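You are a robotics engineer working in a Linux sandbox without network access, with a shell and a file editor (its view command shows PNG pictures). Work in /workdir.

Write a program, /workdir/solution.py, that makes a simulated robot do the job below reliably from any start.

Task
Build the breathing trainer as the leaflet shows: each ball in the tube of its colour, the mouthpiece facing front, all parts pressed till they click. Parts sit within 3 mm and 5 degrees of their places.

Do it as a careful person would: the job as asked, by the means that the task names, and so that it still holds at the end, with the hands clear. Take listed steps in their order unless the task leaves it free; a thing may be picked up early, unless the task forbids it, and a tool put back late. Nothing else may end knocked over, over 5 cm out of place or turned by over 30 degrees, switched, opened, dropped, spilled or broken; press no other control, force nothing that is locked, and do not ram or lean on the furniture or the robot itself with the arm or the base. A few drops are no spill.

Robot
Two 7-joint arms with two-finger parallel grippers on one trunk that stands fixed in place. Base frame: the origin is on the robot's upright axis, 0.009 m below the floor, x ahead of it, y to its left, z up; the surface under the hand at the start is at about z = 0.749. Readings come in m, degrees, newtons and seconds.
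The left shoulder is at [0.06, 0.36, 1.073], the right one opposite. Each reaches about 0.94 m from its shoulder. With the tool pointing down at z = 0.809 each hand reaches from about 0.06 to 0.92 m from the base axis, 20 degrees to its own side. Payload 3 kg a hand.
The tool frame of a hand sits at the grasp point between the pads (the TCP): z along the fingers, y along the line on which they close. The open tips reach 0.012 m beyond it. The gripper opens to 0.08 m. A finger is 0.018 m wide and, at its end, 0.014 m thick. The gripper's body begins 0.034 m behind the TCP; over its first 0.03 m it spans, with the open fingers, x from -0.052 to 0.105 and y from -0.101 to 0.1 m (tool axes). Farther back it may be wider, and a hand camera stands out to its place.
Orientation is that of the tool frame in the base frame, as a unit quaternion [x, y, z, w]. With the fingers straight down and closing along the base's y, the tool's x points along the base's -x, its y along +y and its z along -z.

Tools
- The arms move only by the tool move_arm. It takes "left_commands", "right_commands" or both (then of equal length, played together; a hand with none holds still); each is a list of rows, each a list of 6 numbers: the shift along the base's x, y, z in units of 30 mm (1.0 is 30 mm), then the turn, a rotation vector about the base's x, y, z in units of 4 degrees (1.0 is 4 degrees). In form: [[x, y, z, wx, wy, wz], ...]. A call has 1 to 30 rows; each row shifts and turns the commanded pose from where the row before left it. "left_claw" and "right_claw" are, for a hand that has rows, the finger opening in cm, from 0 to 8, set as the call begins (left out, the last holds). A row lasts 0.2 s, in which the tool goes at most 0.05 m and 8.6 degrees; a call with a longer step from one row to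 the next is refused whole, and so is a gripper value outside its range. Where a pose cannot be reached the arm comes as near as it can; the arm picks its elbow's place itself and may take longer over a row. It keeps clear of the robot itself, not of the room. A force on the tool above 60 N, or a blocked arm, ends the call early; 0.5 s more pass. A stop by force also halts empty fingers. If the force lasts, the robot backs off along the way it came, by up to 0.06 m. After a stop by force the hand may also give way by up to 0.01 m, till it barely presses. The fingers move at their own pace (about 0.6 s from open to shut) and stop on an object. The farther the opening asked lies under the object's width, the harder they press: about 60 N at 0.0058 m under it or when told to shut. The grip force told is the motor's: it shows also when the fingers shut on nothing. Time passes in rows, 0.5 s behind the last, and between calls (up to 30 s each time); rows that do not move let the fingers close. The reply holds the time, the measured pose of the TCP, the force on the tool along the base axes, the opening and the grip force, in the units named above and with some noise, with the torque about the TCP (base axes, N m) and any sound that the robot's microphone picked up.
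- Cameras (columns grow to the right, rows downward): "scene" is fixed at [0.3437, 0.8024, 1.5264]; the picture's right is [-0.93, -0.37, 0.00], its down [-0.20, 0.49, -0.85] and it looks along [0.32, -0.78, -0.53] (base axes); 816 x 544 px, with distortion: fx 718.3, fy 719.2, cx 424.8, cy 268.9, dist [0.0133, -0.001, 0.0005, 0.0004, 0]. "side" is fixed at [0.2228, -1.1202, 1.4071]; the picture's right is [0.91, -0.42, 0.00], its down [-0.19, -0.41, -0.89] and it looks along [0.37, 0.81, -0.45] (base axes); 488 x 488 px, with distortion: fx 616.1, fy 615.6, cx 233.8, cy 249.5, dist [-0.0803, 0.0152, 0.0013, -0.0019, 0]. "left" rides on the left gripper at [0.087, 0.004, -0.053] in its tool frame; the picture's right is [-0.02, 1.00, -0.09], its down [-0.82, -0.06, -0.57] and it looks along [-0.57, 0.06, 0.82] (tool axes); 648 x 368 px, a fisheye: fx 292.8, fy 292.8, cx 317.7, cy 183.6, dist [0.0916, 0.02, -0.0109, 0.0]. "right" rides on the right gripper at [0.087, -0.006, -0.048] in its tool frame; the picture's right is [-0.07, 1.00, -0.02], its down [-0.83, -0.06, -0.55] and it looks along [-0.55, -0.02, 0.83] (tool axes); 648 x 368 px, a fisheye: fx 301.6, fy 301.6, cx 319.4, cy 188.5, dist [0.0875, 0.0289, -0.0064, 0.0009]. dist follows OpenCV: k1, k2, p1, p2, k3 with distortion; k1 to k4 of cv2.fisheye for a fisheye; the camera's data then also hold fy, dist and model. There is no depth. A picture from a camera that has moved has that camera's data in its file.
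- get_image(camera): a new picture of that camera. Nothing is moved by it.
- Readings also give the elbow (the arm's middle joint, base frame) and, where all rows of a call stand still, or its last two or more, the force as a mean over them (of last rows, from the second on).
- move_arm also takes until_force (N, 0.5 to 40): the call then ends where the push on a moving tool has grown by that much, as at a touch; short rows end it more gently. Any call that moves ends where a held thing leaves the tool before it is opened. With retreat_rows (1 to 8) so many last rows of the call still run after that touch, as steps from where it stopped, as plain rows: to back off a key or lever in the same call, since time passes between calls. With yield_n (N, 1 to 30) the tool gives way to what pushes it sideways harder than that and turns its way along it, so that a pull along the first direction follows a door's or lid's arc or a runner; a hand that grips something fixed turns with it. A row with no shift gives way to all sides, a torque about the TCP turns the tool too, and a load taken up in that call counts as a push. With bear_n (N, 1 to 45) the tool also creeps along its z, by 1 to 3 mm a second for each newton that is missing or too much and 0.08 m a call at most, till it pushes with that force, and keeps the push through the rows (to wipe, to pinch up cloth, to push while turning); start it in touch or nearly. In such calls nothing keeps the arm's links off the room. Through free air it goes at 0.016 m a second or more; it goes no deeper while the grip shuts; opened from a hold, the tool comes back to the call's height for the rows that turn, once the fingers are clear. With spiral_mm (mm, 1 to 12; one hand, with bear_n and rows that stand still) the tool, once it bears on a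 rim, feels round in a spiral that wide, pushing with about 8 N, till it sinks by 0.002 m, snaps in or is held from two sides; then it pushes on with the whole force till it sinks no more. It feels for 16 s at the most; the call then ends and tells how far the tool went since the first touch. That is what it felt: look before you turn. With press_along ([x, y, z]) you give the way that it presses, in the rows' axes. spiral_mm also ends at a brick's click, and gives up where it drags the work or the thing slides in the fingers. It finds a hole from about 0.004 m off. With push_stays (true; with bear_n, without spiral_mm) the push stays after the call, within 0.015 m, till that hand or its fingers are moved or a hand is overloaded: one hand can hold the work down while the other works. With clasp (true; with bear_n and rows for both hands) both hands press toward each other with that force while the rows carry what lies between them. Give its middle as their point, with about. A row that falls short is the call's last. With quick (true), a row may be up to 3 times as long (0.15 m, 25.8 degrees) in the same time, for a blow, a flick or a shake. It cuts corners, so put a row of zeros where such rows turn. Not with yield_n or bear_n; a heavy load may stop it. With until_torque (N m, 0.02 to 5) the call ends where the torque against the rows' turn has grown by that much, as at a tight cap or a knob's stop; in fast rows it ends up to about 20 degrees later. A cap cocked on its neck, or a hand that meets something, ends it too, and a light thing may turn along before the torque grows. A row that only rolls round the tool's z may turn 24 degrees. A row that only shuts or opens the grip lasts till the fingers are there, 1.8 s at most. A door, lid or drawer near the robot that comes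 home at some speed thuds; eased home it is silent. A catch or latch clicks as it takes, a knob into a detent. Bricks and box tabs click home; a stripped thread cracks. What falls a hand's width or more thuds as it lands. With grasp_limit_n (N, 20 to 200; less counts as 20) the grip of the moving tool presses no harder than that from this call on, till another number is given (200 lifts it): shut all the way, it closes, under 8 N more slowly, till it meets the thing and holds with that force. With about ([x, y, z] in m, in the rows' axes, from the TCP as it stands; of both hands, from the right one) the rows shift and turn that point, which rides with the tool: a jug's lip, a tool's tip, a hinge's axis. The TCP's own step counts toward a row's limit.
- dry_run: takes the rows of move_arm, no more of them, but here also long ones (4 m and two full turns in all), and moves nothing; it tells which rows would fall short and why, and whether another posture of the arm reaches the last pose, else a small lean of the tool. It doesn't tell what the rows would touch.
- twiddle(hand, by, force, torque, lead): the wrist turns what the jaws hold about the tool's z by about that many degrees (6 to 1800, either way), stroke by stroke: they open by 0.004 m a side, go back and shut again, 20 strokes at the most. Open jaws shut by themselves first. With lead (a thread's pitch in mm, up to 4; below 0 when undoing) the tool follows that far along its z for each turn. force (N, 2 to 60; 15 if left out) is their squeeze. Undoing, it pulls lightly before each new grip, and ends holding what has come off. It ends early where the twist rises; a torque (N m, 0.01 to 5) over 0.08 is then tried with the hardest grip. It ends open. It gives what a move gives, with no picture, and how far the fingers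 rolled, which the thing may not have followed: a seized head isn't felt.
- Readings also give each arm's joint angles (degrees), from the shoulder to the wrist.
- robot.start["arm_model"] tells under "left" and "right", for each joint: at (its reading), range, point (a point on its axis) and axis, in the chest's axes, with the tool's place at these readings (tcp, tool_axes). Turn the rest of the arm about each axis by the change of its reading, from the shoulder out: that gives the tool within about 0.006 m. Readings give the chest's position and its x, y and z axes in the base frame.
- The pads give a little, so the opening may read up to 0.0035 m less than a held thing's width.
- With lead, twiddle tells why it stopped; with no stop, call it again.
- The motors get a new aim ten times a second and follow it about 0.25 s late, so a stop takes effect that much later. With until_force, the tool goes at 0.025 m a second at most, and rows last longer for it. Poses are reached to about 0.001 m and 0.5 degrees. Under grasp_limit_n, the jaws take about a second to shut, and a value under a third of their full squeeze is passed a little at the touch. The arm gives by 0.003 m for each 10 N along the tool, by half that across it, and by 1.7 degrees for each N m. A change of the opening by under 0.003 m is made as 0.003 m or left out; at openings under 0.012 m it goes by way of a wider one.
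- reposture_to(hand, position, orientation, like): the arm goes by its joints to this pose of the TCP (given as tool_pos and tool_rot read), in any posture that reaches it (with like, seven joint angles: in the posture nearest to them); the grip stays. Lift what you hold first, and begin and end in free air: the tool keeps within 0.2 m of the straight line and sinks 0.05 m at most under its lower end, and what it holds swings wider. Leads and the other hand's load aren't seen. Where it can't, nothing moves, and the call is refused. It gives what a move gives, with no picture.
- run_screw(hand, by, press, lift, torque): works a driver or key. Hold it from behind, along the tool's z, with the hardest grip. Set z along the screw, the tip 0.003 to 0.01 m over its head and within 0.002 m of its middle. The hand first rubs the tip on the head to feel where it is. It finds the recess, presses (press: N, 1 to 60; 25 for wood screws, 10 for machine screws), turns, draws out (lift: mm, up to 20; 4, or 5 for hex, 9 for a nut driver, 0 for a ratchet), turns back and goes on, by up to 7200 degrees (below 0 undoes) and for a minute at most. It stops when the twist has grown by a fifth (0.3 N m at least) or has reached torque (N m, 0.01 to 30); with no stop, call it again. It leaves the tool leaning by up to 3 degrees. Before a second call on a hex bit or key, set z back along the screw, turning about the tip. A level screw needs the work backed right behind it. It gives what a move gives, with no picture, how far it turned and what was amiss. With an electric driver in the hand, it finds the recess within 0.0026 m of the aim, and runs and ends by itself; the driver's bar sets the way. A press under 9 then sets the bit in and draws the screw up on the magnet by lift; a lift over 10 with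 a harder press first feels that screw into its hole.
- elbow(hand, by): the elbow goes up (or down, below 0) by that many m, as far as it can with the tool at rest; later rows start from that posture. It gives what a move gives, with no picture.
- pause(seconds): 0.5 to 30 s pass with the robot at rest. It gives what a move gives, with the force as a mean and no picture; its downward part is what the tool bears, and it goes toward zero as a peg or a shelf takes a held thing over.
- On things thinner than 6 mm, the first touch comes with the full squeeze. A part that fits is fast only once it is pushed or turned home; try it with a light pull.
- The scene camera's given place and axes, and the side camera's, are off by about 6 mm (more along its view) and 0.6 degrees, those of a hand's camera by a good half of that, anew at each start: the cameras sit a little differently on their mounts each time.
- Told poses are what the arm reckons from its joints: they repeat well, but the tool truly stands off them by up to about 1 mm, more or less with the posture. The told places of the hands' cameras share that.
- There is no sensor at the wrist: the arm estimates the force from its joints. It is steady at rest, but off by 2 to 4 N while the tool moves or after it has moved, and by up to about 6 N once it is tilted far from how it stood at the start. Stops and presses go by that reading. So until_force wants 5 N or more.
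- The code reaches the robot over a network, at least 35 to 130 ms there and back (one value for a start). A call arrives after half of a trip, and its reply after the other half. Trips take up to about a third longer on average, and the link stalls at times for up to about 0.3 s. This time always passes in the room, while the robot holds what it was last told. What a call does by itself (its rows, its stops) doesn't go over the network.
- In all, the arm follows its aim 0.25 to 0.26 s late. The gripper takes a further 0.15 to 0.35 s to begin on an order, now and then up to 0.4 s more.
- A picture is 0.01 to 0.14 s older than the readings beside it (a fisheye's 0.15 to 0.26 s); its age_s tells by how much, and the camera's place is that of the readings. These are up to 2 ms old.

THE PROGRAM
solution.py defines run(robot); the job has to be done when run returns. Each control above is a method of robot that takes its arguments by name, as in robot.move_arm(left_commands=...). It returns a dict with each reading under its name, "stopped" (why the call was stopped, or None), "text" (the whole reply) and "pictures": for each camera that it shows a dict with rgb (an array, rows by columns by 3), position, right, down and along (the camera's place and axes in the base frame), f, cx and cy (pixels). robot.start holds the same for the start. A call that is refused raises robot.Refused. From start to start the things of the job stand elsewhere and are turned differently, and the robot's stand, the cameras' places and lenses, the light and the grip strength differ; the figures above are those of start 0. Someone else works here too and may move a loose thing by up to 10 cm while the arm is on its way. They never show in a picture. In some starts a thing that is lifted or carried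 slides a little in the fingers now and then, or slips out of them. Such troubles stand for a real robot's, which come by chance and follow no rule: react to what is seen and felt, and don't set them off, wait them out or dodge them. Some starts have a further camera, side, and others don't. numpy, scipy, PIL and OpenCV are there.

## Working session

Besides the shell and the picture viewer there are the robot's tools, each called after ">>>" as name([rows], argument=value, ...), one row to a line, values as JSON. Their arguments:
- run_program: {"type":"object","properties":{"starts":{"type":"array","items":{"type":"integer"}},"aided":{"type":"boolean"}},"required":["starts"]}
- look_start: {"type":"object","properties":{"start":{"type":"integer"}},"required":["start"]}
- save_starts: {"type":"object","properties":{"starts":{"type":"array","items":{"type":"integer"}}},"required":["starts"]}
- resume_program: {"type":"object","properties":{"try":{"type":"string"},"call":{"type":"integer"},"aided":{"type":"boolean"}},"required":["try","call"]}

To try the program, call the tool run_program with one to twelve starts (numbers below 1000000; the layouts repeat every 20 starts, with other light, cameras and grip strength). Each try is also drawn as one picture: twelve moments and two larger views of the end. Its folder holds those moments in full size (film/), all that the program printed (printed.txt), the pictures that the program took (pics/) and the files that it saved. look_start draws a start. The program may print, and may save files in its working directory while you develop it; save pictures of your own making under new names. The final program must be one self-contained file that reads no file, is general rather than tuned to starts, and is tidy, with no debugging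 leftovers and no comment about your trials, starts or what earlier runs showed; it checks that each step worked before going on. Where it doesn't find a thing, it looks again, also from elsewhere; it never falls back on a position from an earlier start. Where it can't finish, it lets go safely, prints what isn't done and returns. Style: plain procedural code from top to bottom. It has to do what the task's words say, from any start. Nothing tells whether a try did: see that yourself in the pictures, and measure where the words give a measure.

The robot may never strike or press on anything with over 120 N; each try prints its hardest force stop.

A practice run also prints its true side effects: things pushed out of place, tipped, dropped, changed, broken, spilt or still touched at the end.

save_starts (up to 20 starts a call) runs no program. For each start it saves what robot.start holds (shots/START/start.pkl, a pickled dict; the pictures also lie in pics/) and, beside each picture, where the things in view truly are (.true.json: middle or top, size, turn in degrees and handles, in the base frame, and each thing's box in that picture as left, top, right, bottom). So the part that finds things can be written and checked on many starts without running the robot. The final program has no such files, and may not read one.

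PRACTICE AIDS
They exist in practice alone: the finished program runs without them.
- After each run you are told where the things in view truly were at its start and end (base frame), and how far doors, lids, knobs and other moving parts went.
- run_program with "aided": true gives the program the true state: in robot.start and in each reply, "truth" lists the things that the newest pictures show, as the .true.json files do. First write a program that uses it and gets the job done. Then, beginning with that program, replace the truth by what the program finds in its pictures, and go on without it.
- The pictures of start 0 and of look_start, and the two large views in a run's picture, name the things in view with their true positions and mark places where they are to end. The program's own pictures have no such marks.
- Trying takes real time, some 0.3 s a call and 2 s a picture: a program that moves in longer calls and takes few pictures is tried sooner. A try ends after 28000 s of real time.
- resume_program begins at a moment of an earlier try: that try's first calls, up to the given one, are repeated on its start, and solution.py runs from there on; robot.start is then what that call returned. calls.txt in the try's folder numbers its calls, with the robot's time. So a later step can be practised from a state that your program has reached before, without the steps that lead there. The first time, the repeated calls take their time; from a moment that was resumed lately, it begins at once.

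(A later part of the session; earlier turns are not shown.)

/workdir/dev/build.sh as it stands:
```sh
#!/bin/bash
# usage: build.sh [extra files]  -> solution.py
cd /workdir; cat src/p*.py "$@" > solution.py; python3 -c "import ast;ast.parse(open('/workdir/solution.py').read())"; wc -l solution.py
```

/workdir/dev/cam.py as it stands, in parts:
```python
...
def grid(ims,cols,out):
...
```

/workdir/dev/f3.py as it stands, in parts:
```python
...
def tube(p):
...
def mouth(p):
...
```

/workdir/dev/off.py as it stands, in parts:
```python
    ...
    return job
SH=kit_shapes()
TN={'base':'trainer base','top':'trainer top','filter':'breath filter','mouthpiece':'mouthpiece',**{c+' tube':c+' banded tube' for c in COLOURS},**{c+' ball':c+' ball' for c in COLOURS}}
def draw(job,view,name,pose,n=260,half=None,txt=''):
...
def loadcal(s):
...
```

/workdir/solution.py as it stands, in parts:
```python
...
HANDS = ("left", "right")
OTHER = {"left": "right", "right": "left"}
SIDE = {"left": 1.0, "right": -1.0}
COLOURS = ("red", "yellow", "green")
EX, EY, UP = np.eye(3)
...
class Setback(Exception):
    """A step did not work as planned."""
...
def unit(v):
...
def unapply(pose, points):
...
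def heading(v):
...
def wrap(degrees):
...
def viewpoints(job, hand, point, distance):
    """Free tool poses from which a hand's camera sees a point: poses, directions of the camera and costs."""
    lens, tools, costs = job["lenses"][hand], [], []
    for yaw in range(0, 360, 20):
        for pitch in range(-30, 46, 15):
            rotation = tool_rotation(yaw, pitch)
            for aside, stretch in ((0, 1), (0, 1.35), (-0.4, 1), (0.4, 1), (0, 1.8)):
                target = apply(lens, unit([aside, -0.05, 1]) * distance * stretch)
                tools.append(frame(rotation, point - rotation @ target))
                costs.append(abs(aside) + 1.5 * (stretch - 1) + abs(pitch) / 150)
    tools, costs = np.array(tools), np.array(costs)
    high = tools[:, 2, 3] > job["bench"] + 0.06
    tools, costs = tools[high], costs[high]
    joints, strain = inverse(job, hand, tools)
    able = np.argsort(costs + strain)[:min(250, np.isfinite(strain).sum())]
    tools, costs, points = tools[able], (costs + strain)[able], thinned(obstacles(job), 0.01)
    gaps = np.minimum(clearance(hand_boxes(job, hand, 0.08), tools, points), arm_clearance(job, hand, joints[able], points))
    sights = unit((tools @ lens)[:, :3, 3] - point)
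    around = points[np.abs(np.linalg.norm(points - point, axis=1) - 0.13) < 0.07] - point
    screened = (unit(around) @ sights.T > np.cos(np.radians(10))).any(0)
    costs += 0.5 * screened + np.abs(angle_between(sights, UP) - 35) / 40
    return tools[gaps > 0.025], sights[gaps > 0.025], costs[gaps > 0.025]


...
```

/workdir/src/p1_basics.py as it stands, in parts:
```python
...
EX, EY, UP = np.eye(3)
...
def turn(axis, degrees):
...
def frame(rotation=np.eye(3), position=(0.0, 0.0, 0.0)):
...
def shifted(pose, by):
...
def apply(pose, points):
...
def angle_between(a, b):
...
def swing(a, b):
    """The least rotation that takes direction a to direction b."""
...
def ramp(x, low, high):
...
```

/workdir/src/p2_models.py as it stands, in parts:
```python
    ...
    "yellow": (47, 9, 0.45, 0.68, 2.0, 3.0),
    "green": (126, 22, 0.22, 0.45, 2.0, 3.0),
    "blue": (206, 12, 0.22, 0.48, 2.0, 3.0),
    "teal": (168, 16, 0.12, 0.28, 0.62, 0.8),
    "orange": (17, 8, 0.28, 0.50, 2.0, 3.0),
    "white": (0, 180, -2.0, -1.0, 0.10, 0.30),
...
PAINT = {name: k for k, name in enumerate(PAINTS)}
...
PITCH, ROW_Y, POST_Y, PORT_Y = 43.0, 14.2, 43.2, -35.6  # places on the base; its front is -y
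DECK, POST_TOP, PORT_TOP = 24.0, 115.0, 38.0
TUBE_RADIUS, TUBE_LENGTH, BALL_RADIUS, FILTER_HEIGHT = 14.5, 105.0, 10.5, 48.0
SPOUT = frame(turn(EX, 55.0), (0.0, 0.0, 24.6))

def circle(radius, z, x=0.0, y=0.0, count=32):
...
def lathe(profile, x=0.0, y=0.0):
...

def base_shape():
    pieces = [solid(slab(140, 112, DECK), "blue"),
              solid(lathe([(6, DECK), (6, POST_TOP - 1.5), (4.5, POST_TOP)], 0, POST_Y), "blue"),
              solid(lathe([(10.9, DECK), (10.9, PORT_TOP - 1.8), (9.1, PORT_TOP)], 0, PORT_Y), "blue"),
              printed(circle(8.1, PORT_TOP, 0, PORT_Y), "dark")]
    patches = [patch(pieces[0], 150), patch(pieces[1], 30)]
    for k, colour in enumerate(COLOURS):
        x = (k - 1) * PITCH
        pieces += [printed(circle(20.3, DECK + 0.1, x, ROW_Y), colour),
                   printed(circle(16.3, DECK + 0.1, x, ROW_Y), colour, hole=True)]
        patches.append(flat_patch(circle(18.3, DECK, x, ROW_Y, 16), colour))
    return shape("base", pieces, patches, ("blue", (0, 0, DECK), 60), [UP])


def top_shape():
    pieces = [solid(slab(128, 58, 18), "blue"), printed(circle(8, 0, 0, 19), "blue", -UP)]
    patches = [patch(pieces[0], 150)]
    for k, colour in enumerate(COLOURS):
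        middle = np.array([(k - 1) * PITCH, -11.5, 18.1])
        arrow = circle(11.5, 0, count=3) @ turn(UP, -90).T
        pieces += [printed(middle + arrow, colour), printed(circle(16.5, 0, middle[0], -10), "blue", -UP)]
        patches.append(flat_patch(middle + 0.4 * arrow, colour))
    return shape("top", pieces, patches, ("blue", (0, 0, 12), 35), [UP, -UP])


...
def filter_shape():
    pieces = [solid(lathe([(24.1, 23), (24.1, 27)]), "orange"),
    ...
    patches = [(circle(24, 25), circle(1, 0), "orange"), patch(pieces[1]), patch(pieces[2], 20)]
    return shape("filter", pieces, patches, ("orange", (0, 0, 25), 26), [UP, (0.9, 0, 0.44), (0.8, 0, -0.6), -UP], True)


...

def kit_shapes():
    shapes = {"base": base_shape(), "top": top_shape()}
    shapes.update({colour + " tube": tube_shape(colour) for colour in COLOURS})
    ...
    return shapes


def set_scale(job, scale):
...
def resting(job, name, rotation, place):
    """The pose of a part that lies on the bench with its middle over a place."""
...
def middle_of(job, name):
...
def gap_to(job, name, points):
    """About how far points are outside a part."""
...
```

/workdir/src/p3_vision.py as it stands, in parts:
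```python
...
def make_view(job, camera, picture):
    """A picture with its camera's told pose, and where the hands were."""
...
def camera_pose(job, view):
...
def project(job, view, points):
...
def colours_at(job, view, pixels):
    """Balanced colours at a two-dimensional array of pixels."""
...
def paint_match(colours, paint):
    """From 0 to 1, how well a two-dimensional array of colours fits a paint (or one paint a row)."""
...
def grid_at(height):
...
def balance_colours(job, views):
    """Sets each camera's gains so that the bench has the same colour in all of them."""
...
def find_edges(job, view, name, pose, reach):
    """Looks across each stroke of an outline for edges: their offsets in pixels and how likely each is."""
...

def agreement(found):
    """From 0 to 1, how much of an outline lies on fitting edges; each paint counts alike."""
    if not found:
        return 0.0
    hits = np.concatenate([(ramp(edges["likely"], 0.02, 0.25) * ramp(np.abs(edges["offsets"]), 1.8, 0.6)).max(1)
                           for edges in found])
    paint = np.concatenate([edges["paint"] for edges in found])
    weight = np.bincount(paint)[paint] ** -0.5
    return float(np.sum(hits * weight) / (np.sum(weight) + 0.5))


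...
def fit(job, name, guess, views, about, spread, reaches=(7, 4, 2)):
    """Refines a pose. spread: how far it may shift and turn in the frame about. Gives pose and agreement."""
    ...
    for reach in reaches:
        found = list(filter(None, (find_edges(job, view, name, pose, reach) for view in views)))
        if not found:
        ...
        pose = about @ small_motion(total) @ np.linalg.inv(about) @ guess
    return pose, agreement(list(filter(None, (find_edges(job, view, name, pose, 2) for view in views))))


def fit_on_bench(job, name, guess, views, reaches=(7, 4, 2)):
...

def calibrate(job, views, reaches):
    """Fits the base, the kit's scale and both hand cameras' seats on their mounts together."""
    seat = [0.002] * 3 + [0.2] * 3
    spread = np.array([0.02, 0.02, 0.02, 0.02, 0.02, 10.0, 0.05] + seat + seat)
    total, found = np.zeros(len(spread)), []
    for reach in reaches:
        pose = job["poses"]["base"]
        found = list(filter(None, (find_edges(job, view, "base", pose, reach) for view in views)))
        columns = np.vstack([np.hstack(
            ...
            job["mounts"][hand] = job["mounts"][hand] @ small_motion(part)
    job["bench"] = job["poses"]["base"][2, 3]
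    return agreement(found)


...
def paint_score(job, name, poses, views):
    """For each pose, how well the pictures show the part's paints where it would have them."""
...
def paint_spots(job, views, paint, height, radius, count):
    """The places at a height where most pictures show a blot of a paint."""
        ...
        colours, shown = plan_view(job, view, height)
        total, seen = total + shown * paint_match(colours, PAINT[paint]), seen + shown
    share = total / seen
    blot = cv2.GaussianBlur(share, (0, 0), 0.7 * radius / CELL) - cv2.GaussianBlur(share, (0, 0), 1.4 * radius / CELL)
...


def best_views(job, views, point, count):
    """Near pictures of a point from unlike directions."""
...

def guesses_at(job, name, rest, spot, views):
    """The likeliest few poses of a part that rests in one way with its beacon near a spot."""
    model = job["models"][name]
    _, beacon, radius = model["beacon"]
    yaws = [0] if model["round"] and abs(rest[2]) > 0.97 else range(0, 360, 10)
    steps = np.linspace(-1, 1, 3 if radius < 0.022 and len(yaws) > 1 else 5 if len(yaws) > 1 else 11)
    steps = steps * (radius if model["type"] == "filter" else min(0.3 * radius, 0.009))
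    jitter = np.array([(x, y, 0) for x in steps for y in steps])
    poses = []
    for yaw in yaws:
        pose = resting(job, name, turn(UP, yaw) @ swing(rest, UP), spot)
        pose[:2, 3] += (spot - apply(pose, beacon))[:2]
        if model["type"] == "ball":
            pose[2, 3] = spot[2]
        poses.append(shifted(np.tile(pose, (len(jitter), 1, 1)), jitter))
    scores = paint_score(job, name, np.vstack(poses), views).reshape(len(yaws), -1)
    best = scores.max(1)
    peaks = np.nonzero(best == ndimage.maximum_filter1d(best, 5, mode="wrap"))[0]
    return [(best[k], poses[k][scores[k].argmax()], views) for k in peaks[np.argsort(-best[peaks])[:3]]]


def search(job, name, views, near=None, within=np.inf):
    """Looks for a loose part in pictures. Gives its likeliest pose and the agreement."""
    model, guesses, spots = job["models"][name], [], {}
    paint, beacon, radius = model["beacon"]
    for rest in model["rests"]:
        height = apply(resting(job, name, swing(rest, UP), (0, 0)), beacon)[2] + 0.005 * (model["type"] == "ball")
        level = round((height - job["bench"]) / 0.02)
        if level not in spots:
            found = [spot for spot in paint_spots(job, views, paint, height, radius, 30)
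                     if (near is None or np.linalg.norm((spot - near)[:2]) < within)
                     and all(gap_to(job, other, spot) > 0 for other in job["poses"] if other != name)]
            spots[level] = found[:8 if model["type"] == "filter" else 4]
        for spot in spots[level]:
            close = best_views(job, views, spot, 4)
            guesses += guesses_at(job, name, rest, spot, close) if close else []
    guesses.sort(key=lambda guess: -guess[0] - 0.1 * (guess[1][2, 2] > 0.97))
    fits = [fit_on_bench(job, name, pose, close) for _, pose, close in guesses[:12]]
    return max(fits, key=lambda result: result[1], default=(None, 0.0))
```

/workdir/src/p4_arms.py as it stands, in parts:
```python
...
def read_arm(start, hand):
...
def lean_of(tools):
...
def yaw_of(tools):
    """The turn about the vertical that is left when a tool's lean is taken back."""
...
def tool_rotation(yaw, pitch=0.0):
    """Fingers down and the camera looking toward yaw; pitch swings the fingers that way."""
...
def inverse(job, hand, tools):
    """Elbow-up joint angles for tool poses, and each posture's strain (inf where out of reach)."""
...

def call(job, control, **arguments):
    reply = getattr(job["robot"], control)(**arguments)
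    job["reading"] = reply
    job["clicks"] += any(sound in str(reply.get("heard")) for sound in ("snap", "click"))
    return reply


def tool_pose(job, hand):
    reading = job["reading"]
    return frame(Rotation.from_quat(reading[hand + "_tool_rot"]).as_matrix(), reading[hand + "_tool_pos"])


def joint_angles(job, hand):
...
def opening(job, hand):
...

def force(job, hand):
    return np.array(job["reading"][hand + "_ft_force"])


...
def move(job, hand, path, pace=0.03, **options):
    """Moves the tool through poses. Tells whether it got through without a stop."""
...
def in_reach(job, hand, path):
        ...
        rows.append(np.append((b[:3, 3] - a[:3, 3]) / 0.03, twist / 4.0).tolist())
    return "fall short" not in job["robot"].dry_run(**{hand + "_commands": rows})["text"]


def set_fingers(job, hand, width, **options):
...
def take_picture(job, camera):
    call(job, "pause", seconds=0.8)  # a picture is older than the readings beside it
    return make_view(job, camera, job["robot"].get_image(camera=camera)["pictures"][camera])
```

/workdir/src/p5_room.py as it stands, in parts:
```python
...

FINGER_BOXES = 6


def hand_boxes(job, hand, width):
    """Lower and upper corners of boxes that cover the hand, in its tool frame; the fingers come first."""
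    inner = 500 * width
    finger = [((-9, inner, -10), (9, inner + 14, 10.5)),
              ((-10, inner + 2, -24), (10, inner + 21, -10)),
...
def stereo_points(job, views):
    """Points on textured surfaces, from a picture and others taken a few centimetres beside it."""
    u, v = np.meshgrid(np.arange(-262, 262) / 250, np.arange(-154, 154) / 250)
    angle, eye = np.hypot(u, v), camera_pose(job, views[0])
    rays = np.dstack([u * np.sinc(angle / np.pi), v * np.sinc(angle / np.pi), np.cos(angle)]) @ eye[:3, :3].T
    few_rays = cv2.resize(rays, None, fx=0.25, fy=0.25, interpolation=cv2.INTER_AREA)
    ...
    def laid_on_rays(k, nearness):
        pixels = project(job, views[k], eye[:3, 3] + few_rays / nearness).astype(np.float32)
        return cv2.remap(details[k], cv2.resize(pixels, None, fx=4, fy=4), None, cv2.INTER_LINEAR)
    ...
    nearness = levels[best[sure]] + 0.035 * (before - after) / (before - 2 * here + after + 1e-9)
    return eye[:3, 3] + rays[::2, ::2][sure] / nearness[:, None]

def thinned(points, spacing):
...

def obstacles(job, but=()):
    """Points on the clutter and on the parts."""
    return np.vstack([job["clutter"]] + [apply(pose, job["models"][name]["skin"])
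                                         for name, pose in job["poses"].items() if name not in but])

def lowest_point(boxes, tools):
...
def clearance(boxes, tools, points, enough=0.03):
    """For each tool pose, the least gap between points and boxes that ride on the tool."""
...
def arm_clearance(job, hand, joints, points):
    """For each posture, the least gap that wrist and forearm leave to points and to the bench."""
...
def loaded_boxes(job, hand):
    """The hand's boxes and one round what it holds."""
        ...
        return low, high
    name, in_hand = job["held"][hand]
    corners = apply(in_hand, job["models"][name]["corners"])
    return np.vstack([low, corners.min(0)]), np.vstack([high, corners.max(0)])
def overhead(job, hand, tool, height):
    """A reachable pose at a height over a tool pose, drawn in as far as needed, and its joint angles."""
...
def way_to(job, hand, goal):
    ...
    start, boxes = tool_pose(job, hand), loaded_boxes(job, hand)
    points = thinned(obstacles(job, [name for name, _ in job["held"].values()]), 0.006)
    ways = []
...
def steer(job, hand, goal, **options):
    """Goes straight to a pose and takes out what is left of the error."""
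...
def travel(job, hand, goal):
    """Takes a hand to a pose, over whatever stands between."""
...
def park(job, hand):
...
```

View /workdir/v/a.png

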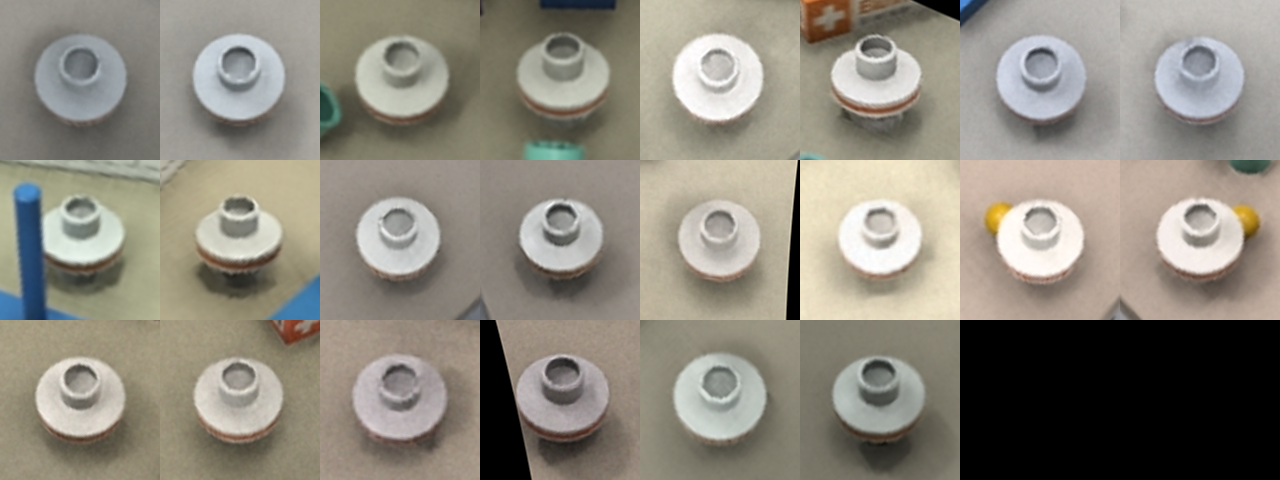

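```bash
cd /workdir && python3 - <<'E'
s=open('src/p2_models.py').read()
s=s.replace('("orange", (0, 0, 25), 26)','("white", (0, 0, 28), 20)').replace('"green": (126, 22,','"green": (126, 25,').replace('"orange": (17, 8, 0.28, 0.50','"orange": (18, 9, 0.24, 0.45')
open('src/p2_models.py','w').write(s)
s=open('src/p3_vision.py').read()
s=s.replace('''        total, seen = total + shown * paint_match(colours, PAINT[paint]), seen + shown
''','''        match = paint_match(colours, PAINT[paint]) * (colours.min(2) ** 2 if paint == "white" else 1)
        total, seen = total + shown * match, seen + shown
''')
a=s.index("def guesses_at")
s=s[:a]+'''def guesses_at(job, name, rest, spot, views):
    """The likeliest few poses of a part that rests in one way with its beacon near a spot."""
    model = job["models"][name]
    _, beacon, radius = model["beacon"]
    yaws = [0] if model["round"] and abs(rest[2]) > 0.97 else range(0, 360, 10)
    steps = np.linspace(-1, 1, 3 if radius < 0.022 and len(yaws) > 1 else 5) * min(0.3 * radius, 0.009)
    jitter = np.array([(x, y, 0) for x in steps for y in steps])
    poses = []
    for yaw in yaws:
        pose = resting(job, name, turn(UP, yaw) @ swing(rest, UP), spot)
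        pose[:2, 3] += (spot - apply(pose, beacon))[:2]
        if model["type"] == "ball":
            pose[2, 3] = spot[2]
        poses.append(shifted(np.tile(pose, (len(jitter), 1, 1)), jitter))
    scores = paint_score(job, name, np.vstack(poses), views).reshape(len(yaws), -1)
    best = scores.max(1)
    peaks = np.nonzero(best == ndimage.maximum_filter1d(best, 5, mode="wrap"))[0]
    return [(best[k], poses[k][scores[k].argmax()], views) for k in peaks[np.argsort(-best[peaks])[:3]]]


def rated(job, name, guess, views):
    """A guess fitted on the bench, and its merit: how well outline and paints agree with the pictures."""
    pose, agreed = fit_on_bench(job, name, guess, views)
    return agreed * (0.5 + 0.5 * ramp(paint_score(job, name, pose[None], views)[0], 0.15, 0.45)), pose


def search(job, name, views, near=None, within=np.inf):
    """Looks for a loose part in pictures. Gives merits and poses, the likeliest first."""
    model, guesses, spots = job["models"][name], [], {}
    paint, beacon, radius = model["beacon"]
    for rest in model["rests"]:
        height = apply(resting(job, name, swing(rest, UP), (0, 0)), beacon)[2] + 0.005 * (model["type"] == "ball")
        level = round((height - job["bench"]) / 0.02)
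        if level not in spots:
            found = [spot for spot in paint_spots(job, views, paint, height, radius, 40)
                     if (near is None or np.linalg.norm((spot - near)[:2]) < within)
                     and min(np.linalg.norm((spot - arm["point"][0])[:2]) for arm in job["arms"].values()) < 0.95
                     and all(gap_to(job, other, spot) > 0 for other in job["poses"] if other != name)]
            spots[level] = found[:10 if paint == "white" else 5]
        for spot in spots[level]:
            close = best_views(job, views, spot, 4)
            guesses += guesses_at(job, name, rest, spot, close) if close else []
    guesses.sort(key=lambda guess: -guess[0])
    upright, others = ([guess for guess in guesses if (guess[1][2, 2] > 0.97) == wanted] for wanted in (True, False))
    return sorted((rated(job, name, pose, close) for _, pose, close in upright[:8] + others[:10]), key=lambda fit: -fit[0])
'''
open('src/p3_vision.py','w').write(s)
E
cat > dev/t7.py <<'E'
exec(open('/workdir/dev/off.py').read())
cv2.setNumThreads(1); ims=[]
for s in map(int,sys.argv[2:]):
    job,groups,cal,TR,Ps=loadcal(s); V=[g[0] for g in groups]; out=f'{s:2d}'; job['poses']={'base':job['poses']['base']}
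    for n in list(SH)[1:]:
        R=search(job,n,V)
        if not R: out+=f' {n}:NONE'; continue
        q,pose=R[0]; job['poses'][n]=pose; e=np.linalg.norm(middle_of(job,n)-TR[TN[n]]['centre'])*1000
        r=[a for a,p in R if np.linalg.norm(p[:3,3]-pose[:3,3])>.008 or angle_between(p[:3,2],pose[:3,2])>15]
        bad=e>(3 if s!=13 else 5) or ('ball' not in n and abs(angle_between(pose[:3,2],UP)-TR[TN[n]]['tilt'])>8)
        out+=f" {n[0]+n.split()[-1][:2] if ' ' in n else n[:3]}:{q:.2f}/{r[0] if r else 0:.2f}"+(f'[BAD {e:.0f}]' if bad else '')
        if bad:
            ims+=[draw(job,v,n,pose,160,.05,f'{s} {n}') for v in best_views(job,V,middle_of(job,n),2)]
            T=frame(position=TR[TN[n]]['centre']-job['models'][n]['middle']); ims+=[draw(job,v,n,T,160,.05,'true') for v in best_views(job,V,T[:3,3],2)]
    print(out)
if ims: cam.grid(ims,8,sys.argv[1])
E
export OMP_NUM_THREADS=1 OPENBLAS_NUM_THREADS=1; rm -f v/a.png v/b.png; (python3 dev/t7.py v/a.png 0 1 2 3 11 > v/o1 & python3 dev/t7.py v/b.png 5 7 9 13 14 16 > v/o2; wait); cat v/o1 v/o2; ls v/[ab].png
```

```text
 0 top:0.71/0.34 rtu:0.50/0.42 ytu:0.65/0.38 gtu:0.70/0.42 mou:0.65/0.42 fil:0.49/0.35 rba:0.94/0.40 yba:0.63/0.34 gba:0.89/0.46
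 1 top:0.72/0.45 rtu:0.49/0.29 ytu:0.57/0.28 gtu:0.51/0.37 mou:0.64/0.46 fil:0.57/0.33 rba:0.85/0.02 yba:0.76/0.05 gba:0.80/0.39
 2 top:0.73/0.48 rtu:0.66/0.37 ytu:0.63/0.47 gtu:0.61/0.30 mou:0.71/0.51 fil:0.57/0.43 rba:0.86/0.00 yba:0.61/0.52[BAD 982] gba:0.94/0.48
 3 top:0.74/0.54 rtu:0.74/0.48 ytu:0.59/0.36 gtu:0.69/0.33 mou:0.65/0.36 fil:0.50/0.37 rba:0.94/0.13 yba:0.84/0.09 gba:0.94/0.46
11 top:0.62/0.41 rtu:0.62/0.17 ytu:0.63/0.37 gtu:0.60/0.34 mou:0.65/0.30 fil:0.48/0.32 rba:0.93/0.00 yba:0.76/0.26 gba:0.94/0.31
 5 top:0.76/0.58 rtu:0.71/0.42 ytu:0.69/0.34 gtu:0.73/0.43 mou:0.67/0.33 fil:0.63/0.38 rba:0.94/0.04 yba:0.70/0.13 gba:0.91/0.53
 7 top:0.64/0.52 rtu:0.70/0.50 ytu:0.60/0.35 gtu:0.47/0.33 mou:0.67/0.48 fil:0.52/0.34 rba:0.94/0.00 yba:0.86/0.33 gba:0.91/0.32
 9 top:0.69/0.57 rtu:0.69/0.43 ytu:0.69/0.40 gtu:0.44/0.32 mou:0.55/0.34 fil:0.54/0.35 rba:0.93/0.14 yba:0.79/0.54 gba:0.85/0.41
13 top:0.57/0.15 rtu:0.60/0.40 ytu:0.41/0.17 gtu:0.59/0.33 mou:0.49/0.28[BAD 5] fil:0.52/0.40 rba:0.80/0.49 yba:0.68/0.00 gba:0.76/0.51
14 top:0.70/0.52 rtu:0.56/0.26 ytu:0.61/0.20 gtu:0.51/0.34 mou:0.66/0.51 fil:0.52/0.43 rba:0.81/0.31 yba:0.65/0.00 gba:0.82/0.46
16 top:0.62/0.54 rtu:0.47/0.26 ytu:0.60/0.34 gtu:0.48/0.36 mou:0.74/0.52 fil:0.49/0.46 rba:0.90/0.00 yba:0.74/0.09 gba:0.90/0.44
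v/a.png
v/b.png
```

View /workdir/v/a.png

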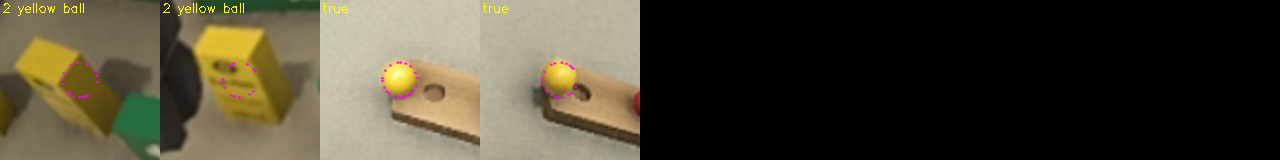

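```bash
cd /workdir && python3 - <<'E'
s=open('src/p3_vision.py').read()
s=s.replace('''    return agreed * (0.5 + 0.5 * ramp(paint_score(job, name, pose[None], views)[0], 0.15, 0.45)), pose
''','''    beside = [shifted(pose, 0.02 * way) for way in (0, EX, -EX, EY, -EY)]
    painted = paint_score(job, name, np.array(beside), views)
    if job["models"][name]["type"] == "ball":
        agreed *= ramp(painted[1:].mean(), 0.7, 0.25)  # not part of a larger thing of its colour
    return agreed * (0.5 + 0.5 * ramp(painted[0], 0.15, 0.45)), pose
''')
s=s.replace('''def calibrate(job, views, reaches):
    """Fits the base, the kit's scale and both hand cameras' seats on their mounts together."""''','''def calibrate(job, views, reaches, rise):
    """Fits the base, the kit's scale and the hand cameras' seats together. rise: the doubt in the bench's height."""''')
s=s.replace("spread = np.array([0.02, 0.02, 0.02, 0.02, 0.02, 10.0, 0.05] + seat + seat)\n    total, found = np.zeros(len(spread)), []","spread = np.array([0.02, 0.02, rise, 0.02, 0.02, 10.0, 0.05] + seat + seat)\n    total = np.zeros(len(spread))")
s=s.replace('''    job["bench"] = job["poses"]["base"][2, 3]
    return agreement(found)
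''','''    job["bench"] = job["poses"]["base"][2, 3]
''')
s=s.replace('''        found = list(filter(None, (find_edges(job, view, "base", pose, reach) for view in views)))''','''        found = edges_in(job, views, "base", pose, reach)''')
s=s.replace('''        found = list(filter(None, (find_edges(job, view, name, pose, reach) for view in views)))''','''        found = edges_in(job, views, name, pose, reach)''')
s=s.replace('''    return pose, agreement(list(filter(None, (find_edges(job, view, name, pose, 2) for view in views))))''','''    return pose, agreement(job, name, pose, views)''')
s=s.replace('''def agreement(found):
    """From 0 to 1, how much of an outline lies on fitting edges; each paint counts alike."""
''','''def edges_in(job, views, name, pose, reach):
    return list(filter(None, (find_edges(job, view, name, pose, reach) for view in views)))


def agreement(job, name, pose, views):
    """From 0 to 1, how much of an outline lies on fitting edges; each paint counts about alike."""
    found = edges_in(job, views, name, pose, 3)
''')
s=s.replace('''    hits = np.concatenate([(ramp(edges["likely"], 0.02, 0.25) * ramp(np.abs(edges["offsets"]), 1.8, 0.6)).max(1)
                           for edges in found])
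    paint = np.concatenate([edges["paint"] for edges in found])
''','''    likely, offsets, pull, paint = (np.concatenate([edges[key] for edges in found])
                                    for key in ("likely", "offsets", "pull", "paint"))
    slack = np.maximum(1.0, 0.0006 * np.linalg.norm(pull, axis=1, keepdims=True))
    hits = (ramp(likely, 0.02, 0.25) * ramp(np.abs(offsets) / slack, 1.8, 0.6)).max(1)
''')
open('src/p3_vision.py','w').write(s)

s=open('src/p4_arms.py').read()
a=s.index("def call("); b=s.index("def tool_pose")
s=s[:a]+'''def call(job, control, **arguments):
    """Uses a control, and keeps track of the readings, of clicks and of what the hands hold."""
    reply = getattr(job["robot"], control)(**arguments)
    job["reading"] = dict(job["reading"], **reply)
    job["clicks"] += any(sound in str(reply.get("heard")) for sound in ("snap", "click"))
    for hand, hold in job["held"].items():
        job["poses"][hold["name"]] = tool_pose(job, hand) @ hold["pose"]
    return reply


'''+s[b:]
s=s.replace('job["robot"].dry_run(**{hand + "_commands": rows})["text"]','call(job, "dry_run", **{hand + "_commands": rows})["text"]')
s=s.replace('job["robot"].get_image(camera=camera)["pictures"]','call(job, "get_image", camera=camera)["pictures"]')
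s=s.replace('''def force(job, hand):
    return np.array(job["reading"][hand + "_ft_force"])''','''def upward_force(job, hand):
    return job["reading"][hand + "_ft_force"][2]''')
open('src/p4_arms.py','w').write(s)

s=open('src/p5_room.py').read()
s=s.replace("FINGER_BOXES = 6\n","FINGER_BOXES = 6\nFINGER_TIP = 0.012\n").replace("(9, inner + 14, 10.5))","(9, inner + 14, 1000 * FINGER_TIP))")
s=s.replace('''    name, in_hand = job["held"][hand]
    corners = apply(in_hand, job["models"][name]["corners"])''','''    hold = job["held"][hand]
    corners = apply(hold["pose"], job["models"][hold["name"]]["corners"])''')
s=s.replace('''def obstacles(job, but=()):
    """Points on the clutter and on the parts."""
    return np.vstack([job["clutter"]] + [apply(pose, job["models"][name]["skin"])
                                         for name, pose in job["poses"].items() if name not in but])''','''def obstacles(job, *but):
    """Points on the clutter and on the parts that are not in a hand."""
    but += tuple(hold["name"] for hold in job["held"].values())
    return np.vstack([job["clutter"]] + [apply(pose, job["models"][name]["skin"])
                                         for name, pose in job["poses"].items() if name not in but])''')
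s=s.replace('''obstacles(job, [name for name, _ in job["held"].values()])''','obstacles(job)')
s=s.replace('''    """Points on textured surfaces, from a picture and others taken a few centimetres beside it."""''','''    """Points on textured surfaces in the first picture's camera frame, from pictures a few centimetres apart."""''')
s=s.replace("np.cos(angle)]) @ eye[:3, :3].T","np.cos(angle)])").replace("project(job, views[k], eye[:3, 3] + few_rays / nearness)","project(job, views[k], apply(eye, few_rays / nearness))").replace("return eye[:3, 3] + rays[::2, ::2][sure] / nearness[:, None]","return rays[::2, ::2][sure] / nearness[:, None]")
open('src/p5_room.py','w').write(s)

s=open('src/p2_models.py').read()
s=s.replace("def base_shape():","def base_shape(order):").replace("def top_shape():","def top_shape(order):").replace("for k, colour in enumerate(COLOURS):","for k, colour in enumerate(order):")
s=s.replace('''def kit_shapes():
    shapes = {"base": base_shape(), "top": top_shape()}''','''def kit_shapes(order):
    """order: the sockets' colours from left to right."""
    shapes = {"base": base_shape(order), "top": top_shape(order)}''')
s+='''

def seat_of(job, name):
    """Where a part belongs on the base, and how deep it goes in."""
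    colour, kind = name.split()[0], job["models"][name]["type"]
    x = PITCH * (job["order"].index(colour) - 1) if colour in COLOURS else 0.0
    y, z, depth = SEATS[kind]
    millimetre = job["scale"] / 1000
    return job["poses"]["base"] @ frame(position=np.array([x, y, z]) * millimetre), depth * millimetre


def set_pose(job, name, pose):
    """Notes a part's pose; what is fitted to the base goes with it."""
    job["poses"][name] = pose
    for fitted in job["fitted"]:
        job["poses"][fitted] = seat_of(job, fitted)[0]
'''
s=s.replace('''SPOUT = frame(''','''SEATS = {"tube": (ROW_Y, 10.0, 14.0), "ball": (ROW_Y, 20.5, 105.0), "top": (ROW_Y + 10.0, 107.0, 8.0),
         "filter": (PORT_Y, DECK, 14.0), "mouthpiece": (PORT_Y, 58.0, 14.0)}  # y, z and depth
SPOUT = frame(''')
open('src/p2_models.py','w').write(s)
s=open('dev/off.py').read().replace("SH=kit_shapes()","SH=kit_shapes(COLOURS)"); open('dev/off.py','w').write(s)
E
cat > src/p6_find.py <<'E'


# ---------------------------------------------------------------- looking

STATIONS = (((0.54, 0.44, 1.03), -10), ((0.55, 0.16, 1.03), -10), ((0.69, 0.09, 1.02), 2), ((0.70, 0.34, 1.02), 0))
SURE = {"base": 0.5, "top": 0.55, "tube": 0.48, "ball": 0.55, "filter": 0.48, "mouthpiece": 0.55}  # merits


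def viewpoints(job, hand, point, distance):
    """Free tool poses from which a hand's camera sees a point: poses, directions to the camera and costs."""
    lens, tools, costs = job["lenses"][hand], [], []
    loaded = hand in job["held"]
    for yaw in range(0, 360, 20):
        for pitch in range(-30, 46, 15):
            rotation = tool_rotation(yaw, pitch)
            for aside, stretch in ((0, 1), (0, 1.35), (-0.4, 1), (0.4, 1), (0, 1.8)):
                target = apply(lens, unit([aside, -0.35 if loaded else -0.05, 1]) * distance * stretch)
                tools.append(frame(rotation, point - rotation @ target))
                costs.append(abs(aside) + 1.5 * (stretch - 1) + abs(pitch) / 150)
    tools = np.array(tools)
    joints, strain = inverse(job, hand, tools)
    boxes = loaded_boxes(job, hand) if loaded else hand_boxes(job, hand, 0.08)
    costs = np.where(lowest_point(boxes, tools) > job["bench"] + 0.05, strain + costs, np.inf)
    able = np.argsort(costs)[:min(300, np.isfinite(costs).sum())]
    tools, joints, costs, points = tools[able], joints[able], costs[able], thinned(obstacles(job), 0.01)
    free = np.minimum(clearance(boxes, tools, points), arm_clearance(job, hand, joints, points)) > 0.025
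    sights = unit((tools @ lens)[:, :3, 3] - point)
    around = points[np.abs(np.linalg.norm(points - point, axis=1) - 0.13) < 0.07] - point
    screened = (unit(around) @ sights.T > np.cos(np.radians(10))).any(0)
    costs += 0.7 * screened + np.abs(angle_between(sights, UP) - 35) / 40
    return tools[free], sights[free], costs[free]


def look(job, point, count, distance=0.2, hands=HANDS, side=(0.0, 0.0, 0.0)):
    """Pictures of a point from unlike directions, by the hand that gets the best ones or that holds a part."""
    tours = []
    for hand in list(job["held"]) or hands:
        tools, sights, costs = viewpoints(job, hand, point, distance)
        costs, chosen = costs - sights @ side, []
        total = 2 * np.linalg.norm(tool_pose(job, hand)[:3, 3] - point)
        for _ in range(count if len(tools) else 0):
            chosen.append(costs.argmin())
            total += costs.min()
            costs = costs + 1.5 * ramp(angle_between(sights, sights[chosen[-1]]), 55, 0)
        if chosen:
            rolls = inverse(job, hand, tools[chosen])[0][:, 6]
            order = np.argsort(rolls * np.sign(rolls.mean() - joint_angles(job, hand)[6]))
            tours.append((total, hand, tools[chosen][order]))
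    if not tours:
        return []
    _, hand, tools = min(tours, key=lambda tour: tour[0])
    park(job, OTHER[hand])
    views = []
    for tool in tools:
        travel(job, hand, tool)
        if hand not in job["held"] and opening(job, hand) < 0.07:
            set_fingers(job, hand, 0.08)
        views.append(take_picture(job, hand))
    return views


def sweep(job, offsets):
    """Pictures of the whole bench from above: at each station, one for each offset."""
    groups = []
    for hand in list(job["held"]) or HANDS:
        park(job, OTHER[hand])
        for station, pitch in STATIONS:
            groups.append([])
            for offset in offsets:
                travel(job, hand, frame(tool_rotation(0, pitch), np.add(station, offset) * [1, SIDE[hand], 1]))
                groups[-1].append(take_picture(job, hand))
    return groups


def inspect(job, name, lead):
    """Looks closely where a part may be, and follows it if it shows nearby. Gives merit, pose and pictures."""
    middle = job["models"][name]["middle"]
    for _ in range(2):
        set_pose(job, name, lead)
        aim = apply(lead, middle) - 0.03 * UP * (name == "base")
        views = look(job, aim, 2, 0.23 if name == "base" else 0.18)
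        merit, pose = max([rated(job, name, lead, views)] + search(job, name, views, aim, 0.2), key=lambda fit: fit[0])
        if np.linalg.norm(apply(pose, middle) - apply(lead, middle)) < 0.03:
            break
        lead = pose
    return merit, pose, views


def leads_to(job, name, last):
    """Poses at which a part may be: where it was last, then what ever wider looks suggest."""
    middle = job["models"][name]["middle"]
    if last is not None:
        yield last
    for wide in (False, True, True) if last is not None else (True, True):
        job["poses"] = {other: pose for other, pose in job["poses"].items() if other != name or name == "base"}
        if wide:
            views = sum(sweep(job, [job["dice"].uniform((-0.06, -0.06, 0), (0.02, 0.06, 0.02))]), [])
        else:
            views = look(job, np.append(last[:2, 3], job["bench"]), 4, 0.3)
        tried = []
        for merit, pose in search(job, name, views):
            place = apply(pose, middle)
            if merit > 0.3 and len(tried) < 2 and all(np.linalg.norm(place - other) > 0.05 for other in tried):
                tried.append(place)
                yield pose


def locate(job, name):
    """Finds a part that stands or lies loose. Gives the pictures that show it."""
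    best = (0.0, job["poses"].get(name), [])
    for lead in leads_to(job, name, best[1]):
        best = max(best, inspect(job, name, lead), key=lambda found: found[0])
        if best[0] > SURE[job["models"][name]["type"]]:
            break
    if best[0] < SURE[job["models"][name]["type"]] - 0.08:
        raise Setback("the %s is not to be seen" % name)
    set_pose(job, name, best[1])
    clear_clutter(job, name)
    return best[2]


# ---------------------------------------------------------------- surveying the bench

def crowded(points, count, radius):
    return points[cKDTree(points).query(points, count + 1)[0][:, -1] < radius]


def clear_clutter(job, name):
    """Takes a part's own points out of the clutter."""
    near = np.linalg.norm(job["clutter"] - middle_of(job, name), axis=1) < job["models"][name]["radius"] + 0.01
    near[near] = gap_to(job, name, job["clutter"][near]) < 0.009
    job["clutter"] = job["clutter"][~near]


def map_clutter(job, views, clouds):
    """Keeps the stereo points that are on no part as obstacles, and the outline of the bench's proven area."""
    clouds = [apply(camera_pose(job, view), cloud) for view, cloud in zip(views, clouds)]
    clouds = [cloud[(cloud[:, 2] > job["bench"] + 0.007) & (cloud[:, 0] > 0.42)] for cloud in clouds]
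    points = np.vstack(clouds)
    witnesses = sum(cKDTree(cloud).query(points)[0] < 0.006 for cloud in clouds)
    job["clutter"] = thinned(np.vstack([points[witnesses > 1]] + [crowded(cloud, 6, 0.012) for cloud in clouds]), 0.004)
    for name in job["poses"]:
        clear_clutter(job, name)
    tops = crowded(crowded(job["clutter"], 4, 0.012), 14, 0.025) - 0.004 * UP
    columns = np.vstack([tops - depth * UP for depth in np.arange(0, 0.3, 0.012)])
    job["clutter"] = np.vstack([thinned(columns[columns[:, 2] > job["bench"]], 0.006), np.zeros(3)])
    feet = obstacles(job)
    job["area"] = ConvexHull(feet[np.abs(feet[:, 2] - job["bench"] - 0.02) < 0.01, :2]).equations


def within_bench(job, points):
    """How far points lie inside the area on which things were seen to stand."""
    return -(points[..., :2] @ job["area"][:, :2].T + job["area"][:, 2]).max(-1)


def free_spots(job, points, radius, count, near):
    """Places on the bench in easy reach, with room of about a radius to some points."""
    spots = grid_at(job["bench"])[::3, ::3].reshape(-1, 3)
    room = cKDTree(points[:, :2]).query(spots[:, :2])[0] - radius
    reach = np.min([np.linalg.norm((spots - arm["point"][0])[:, :2], axis=1) for arm in job["arms"].values()], 0)
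    costs = 2 * ramp(room, 0.05, 0) + 2 * ramp(reach, 0.64, 0.8) + 2 * np.linalg.norm(spots - near, axis=1)
    costs[(room < 0.008) | (reach > 0.8) | (within_bench(job, spots) < radius)] = np.inf
    chosen = []
    while len(chosen) < count and np.isfinite(costs.min()):
        chosen.append((costs.min(), spots[costs.argmin()]))
        costs[np.linalg.norm(spots - chosen[-1][1], axis=1) < 0.06] = np.inf
    return chosen


def feel_bench(job):
    """Measures the bench's height with a fingertip. Tells whether that worked."""
    for _, spot in free_spots(job, obstacles(job), 0.03, 8, np.array([0.62, 0.0, job["bench"]])):
        cost, hand, tool = fingertip_pose(job, [spot], 0.0, obstacles(job), (0,))
        if np.isfinite(cost):
            touched = touch(job, hand, tool, 0.0, 0.015)
            height = tool_pose(job, hand)[2, 3] - FINGER_TIP
            steer(job, hand, shifted(tool, 0.05 * UP))
            if touched and abs(height - job["bench"]) < 0.008:
                job["bench"] = height
                return True
    return False


def socket_colours(job, views):
    """The order of the colours of the base's rings."""
    rings = np.array([circle(18.3, DECK, x, ROW_Y) for x in (-PITCH, 0, PITCH)]) * job["scale"] / 1000
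    seen = np.hstack([colours_at(job, view, project(job, view, apply(job["poses"]["base"], rings))) for view in views])
    match = {colour: paint_match(seen, PAINT[colour]).mean(1) for colour in COLOURS}
    return max(permutations(COLOURS), key=lambda order: sum(match[colour][k] for k, colour in enumerate(order)))


def calibrate_on_base(job, rise):
    """Calibrates with pictures of the base from all round, during which it stood still."""
    mounts, scale, bench = dict(job["mounts"]), job["scale"], job["bench"]
    for _ in range(3):
        aim = apply(job["poses"]["base"], 0.03 * UP)
        views = sum((look(job, aim, 4, 0.24, [hand]) for hand in HANDS), [])
        for _, pose in search(job, "base", views[-4:])[:1]:
            set_pose(job, "base", pose)
            calibrate(job, views, (12, 10, 7, 4, 3, 2, 2), rise)
        if min(agreement(job, "base", job["poses"]["base"], [view]) for view in views) > 0.42:
            return views
        job.update(mounts=dict(mounts), bench=bench)
        set_scale(job, scale)
        locate(job, "base")
    return locate(job, "base")


def survey(job):
    """Maps the bench, finds the parts, and measures the kit, the bench's height and the cameras' seats."""
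    groups = sweep(job, [(0, 0, 0), (-0.04, 0, 0), (0, 0.04, 0)])
    views = [group[0] for group in groups]
    balance_colours(job, views)
    found = search(job, "base", views)
    if not found:
        raise Setback("the base is not to be seen")
    job["poses"] = {"base": found[0][1]}
    calibrate(job, views, (8, 6, 4, 3), 0.02)
    clouds = [stereo_points(job, group) for group in groups]
    for name in job["models"]:
        for merit, pose in search(job, name, views)[:1]:
            if merit > 0.3:
                set_pose(job, name, pose)
    map_clutter(job, views, clouds)
    surveyed = dict(job["poses"])
    close = calibrate_on_base(job, 1e-6 if feel_bench(job) else 0.02)
    job["order"] = socket_colours(job, close)
    job["shapes"] = kit_shapes(job["order"])
    set_scale(job, job["scale"])
    base = job["poses"]["base"]
    for name, pose in surveyed.items():
        middle = apply(pose, job["models"][name]["middle"])
        guess = pose if "ball" in name else resting(job, name, pose[:3, :3], middle)
        set_pose(job, name, fit_on_bench(job, name, guess, best_views(job, views, middle, 4))[0])
    map_clutter(job, views, clouds)
    set_pose(job, "base", base)
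E
cat > src/p7_plan.py <<'E'


# ---------------------------------------------------------------- choosing grasps

ANY_TURN = range(0, 360, 15)
# Where a part can be gripped: place and width (mm), the hand's turns about the part's z, and a cost.
HANDLES = {
    "base": [((0, POST_Y, 97), 12.0, ANY_TURN, 0.0), ((0, PORT_Y, 40), 21.8, ANY_TURN, 3.0)],
    "top": [((x, 0, 12), 58.0, (0, 180), abs(x) / 25) for x in (0, -20, 20, -42, 42)],
    "tube": [((0, 0, z), 29.0, ANY_TURN, 0.0) for z in (92, 75, 52, 30)],
    "ball": [((0, 0, 4), 21.0, ANY_TURN, 0.0)],
    "filter": [((0, 0, 25), 48.0, ANY_TURN, 0.0), ((0, 0, 49), 22.0, ANY_TURN, 0.5), ((0, 0, 2), 28.6, ANY_TURN, 1.0)],
    "mouthpiece": [(apply(SPOUT, (0, 0, 18)), 27.0, (90, 270), 0.0), ((0, 0, 8), 28.6, ANY_TURN, 0.3)],
}
PLAY = 0.011  # how much wider than a part the fingers open
HOVER = 0.06


def grasps_of(job, name):
    """A part's grasps in its frame. Those of one family differ only by a turn about a round part's axis."""
    model, rows = job["models"][name], []
    for k, (place, width, turns, cost) in enumerate(HANDLES[model["type"]]):
        place, width = np.array(place) * job["scale"] / 1000, width * job["scale"] / 1000
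        pitches = range(-50, 51, 10) if model["type"] in ("ball", "base") else range(-170, 181, 10)
        tools = np.array([frame(tool_rotation(yaw, pitch), place) for pitch in pitches for yaw in turns])
        low, high = hand_boxes(job, "left", width + 0.004)
        free = ((clearance((low[:FINGER_BOXES], high[:FINGER_BOXES]), tools, model["skin"], 0.004) > 0)
                & (clearance((low[FINGER_BOXES:], high[FINGER_BOXES:]), tools, model["skin"], 0.004) > 0.003))
        rows += [(tools[i], width, cost, 1000 * k + (i // len(turns) if model["round"] else i)) for i in np.nonzero(free)[0]]
    return dict(zip(("tool", "width", "cost", "family"), map(np.array, zip(*rows))))


def above_floor(job, name, pose, tools, widths):
    """Raises tool poses till the fingertips clear what a part rests on. Gives them and how far each rose."""
    floor = pose[2, 3] - 0.0062 * job["scale"] if "ball" in name else job["bench"] + 0.0015
    slopes = np.abs(tools[:, 2, :3])
    tips = tools[:, 2, 3] - slopes[:, 0] * 0.009 - slopes[:, 1] * (widths / 2 + 0.02) - slopes[:, 2] * FINGER_TIP
    rise = np.maximum(0.0, floor - tips)
    return shifted(tools, rise[:, None] * UP), rise


def pose_costs(job, hand, tools, widths, ways_in, points):
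    """What tool poses cost in strain, lean and tightness, also along ways in; inf where they can't be taken."""
    costs = np.full(len(tools), np.inf)
    if len(tools):
        points = points[np.linalg.norm(points - tools[:, :3, 3].mean(0), axis=1) < 0.45]
    for width in np.unique(widths):
        low, high = hand_boxes(job, hand, width)
        low[FINGER_BOXES:] -= 0.003
        high[FINGER_BOXES:] += 0.003
        gaps = lowest_point((low[FINGER_BOXES:], high[FINGER_BOXES:]), tools) - job["bench"]
        able = np.nonzero((widths == width) & (lean_of(tools) < 72) & (gaps > 0))[0]
        joints, strain = inverse(job, hand, tools[able])
        costs[able] = strain + (lean_of(tools[able]) / 45) ** 2
        able, joints = able[np.isfinite(strain)], joints[np.isfinite(strain)]
        if not len(able):
            continue
        gaps[able] = np.minimum(gaps[able], arm_clearance(job, hand, joints, points))
        near = points[cKDTree(tools[able, :2, 3]).query(points[:, :2])[0] < 0.22]
        for offset in [np.zeros(3)] + [share * way for way in ways_in for share in (0.3, 0.65, 1.0)]:
            gaps[able] = np.minimum(gaps[able], clearance((low, high), shifted(tools, offset)[able], near, 0.016))
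            costs[able[gaps[able] < 0.0003]] = np.inf
            able = able[np.isfinite(costs[able])]
        for way in ways_in:
            costs[able] += 0.2 * inverse(job, hand, shifted(tools, way)[able])[1]
        costs[able] += 2 * ramp(gaps[able], 0.016, 0) ** 2
    return costs


def pick_costs(job, hand, name, grasps):
    """The tool poses that take a part where it is, and their costs."""
    pose = job["poses"][name]
    tools, rise = above_floor(job, name, pose, pose @ grasps["tool"], grasps["width"])
    slant = np.degrees(np.arcsin(np.minimum(1, np.abs(tools[:, 2, 1]))))
    costs = np.where((rise < 0.0095) & (slant < 40), grasps["cost"] + (slant / 15) ** 2, np.inf)
    able = np.isfinite(costs)
    back = -HOVER * tools[able, :3, 2]
    costs[able] += pose_costs(job, hand, tools[able], grasps["width"][able] + PLAY,
                              [back, 0.05 * UP], obstacles(job, name))
    return tools, costs


def place_costs(job, hand, name, goal, grasps, able):
    """What it costs to set a part at a goal and let go, with each of the grasps that are able."""
    tools = above_floor(job, name, goal, goal @ grasps["tool"], grasps["width"])[0][able]
    costs = np.where(able, grasps["cost"], np.inf)
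    costs[able] += pose_costs(job, hand, tools, grasps["width"][able] + 0.005,
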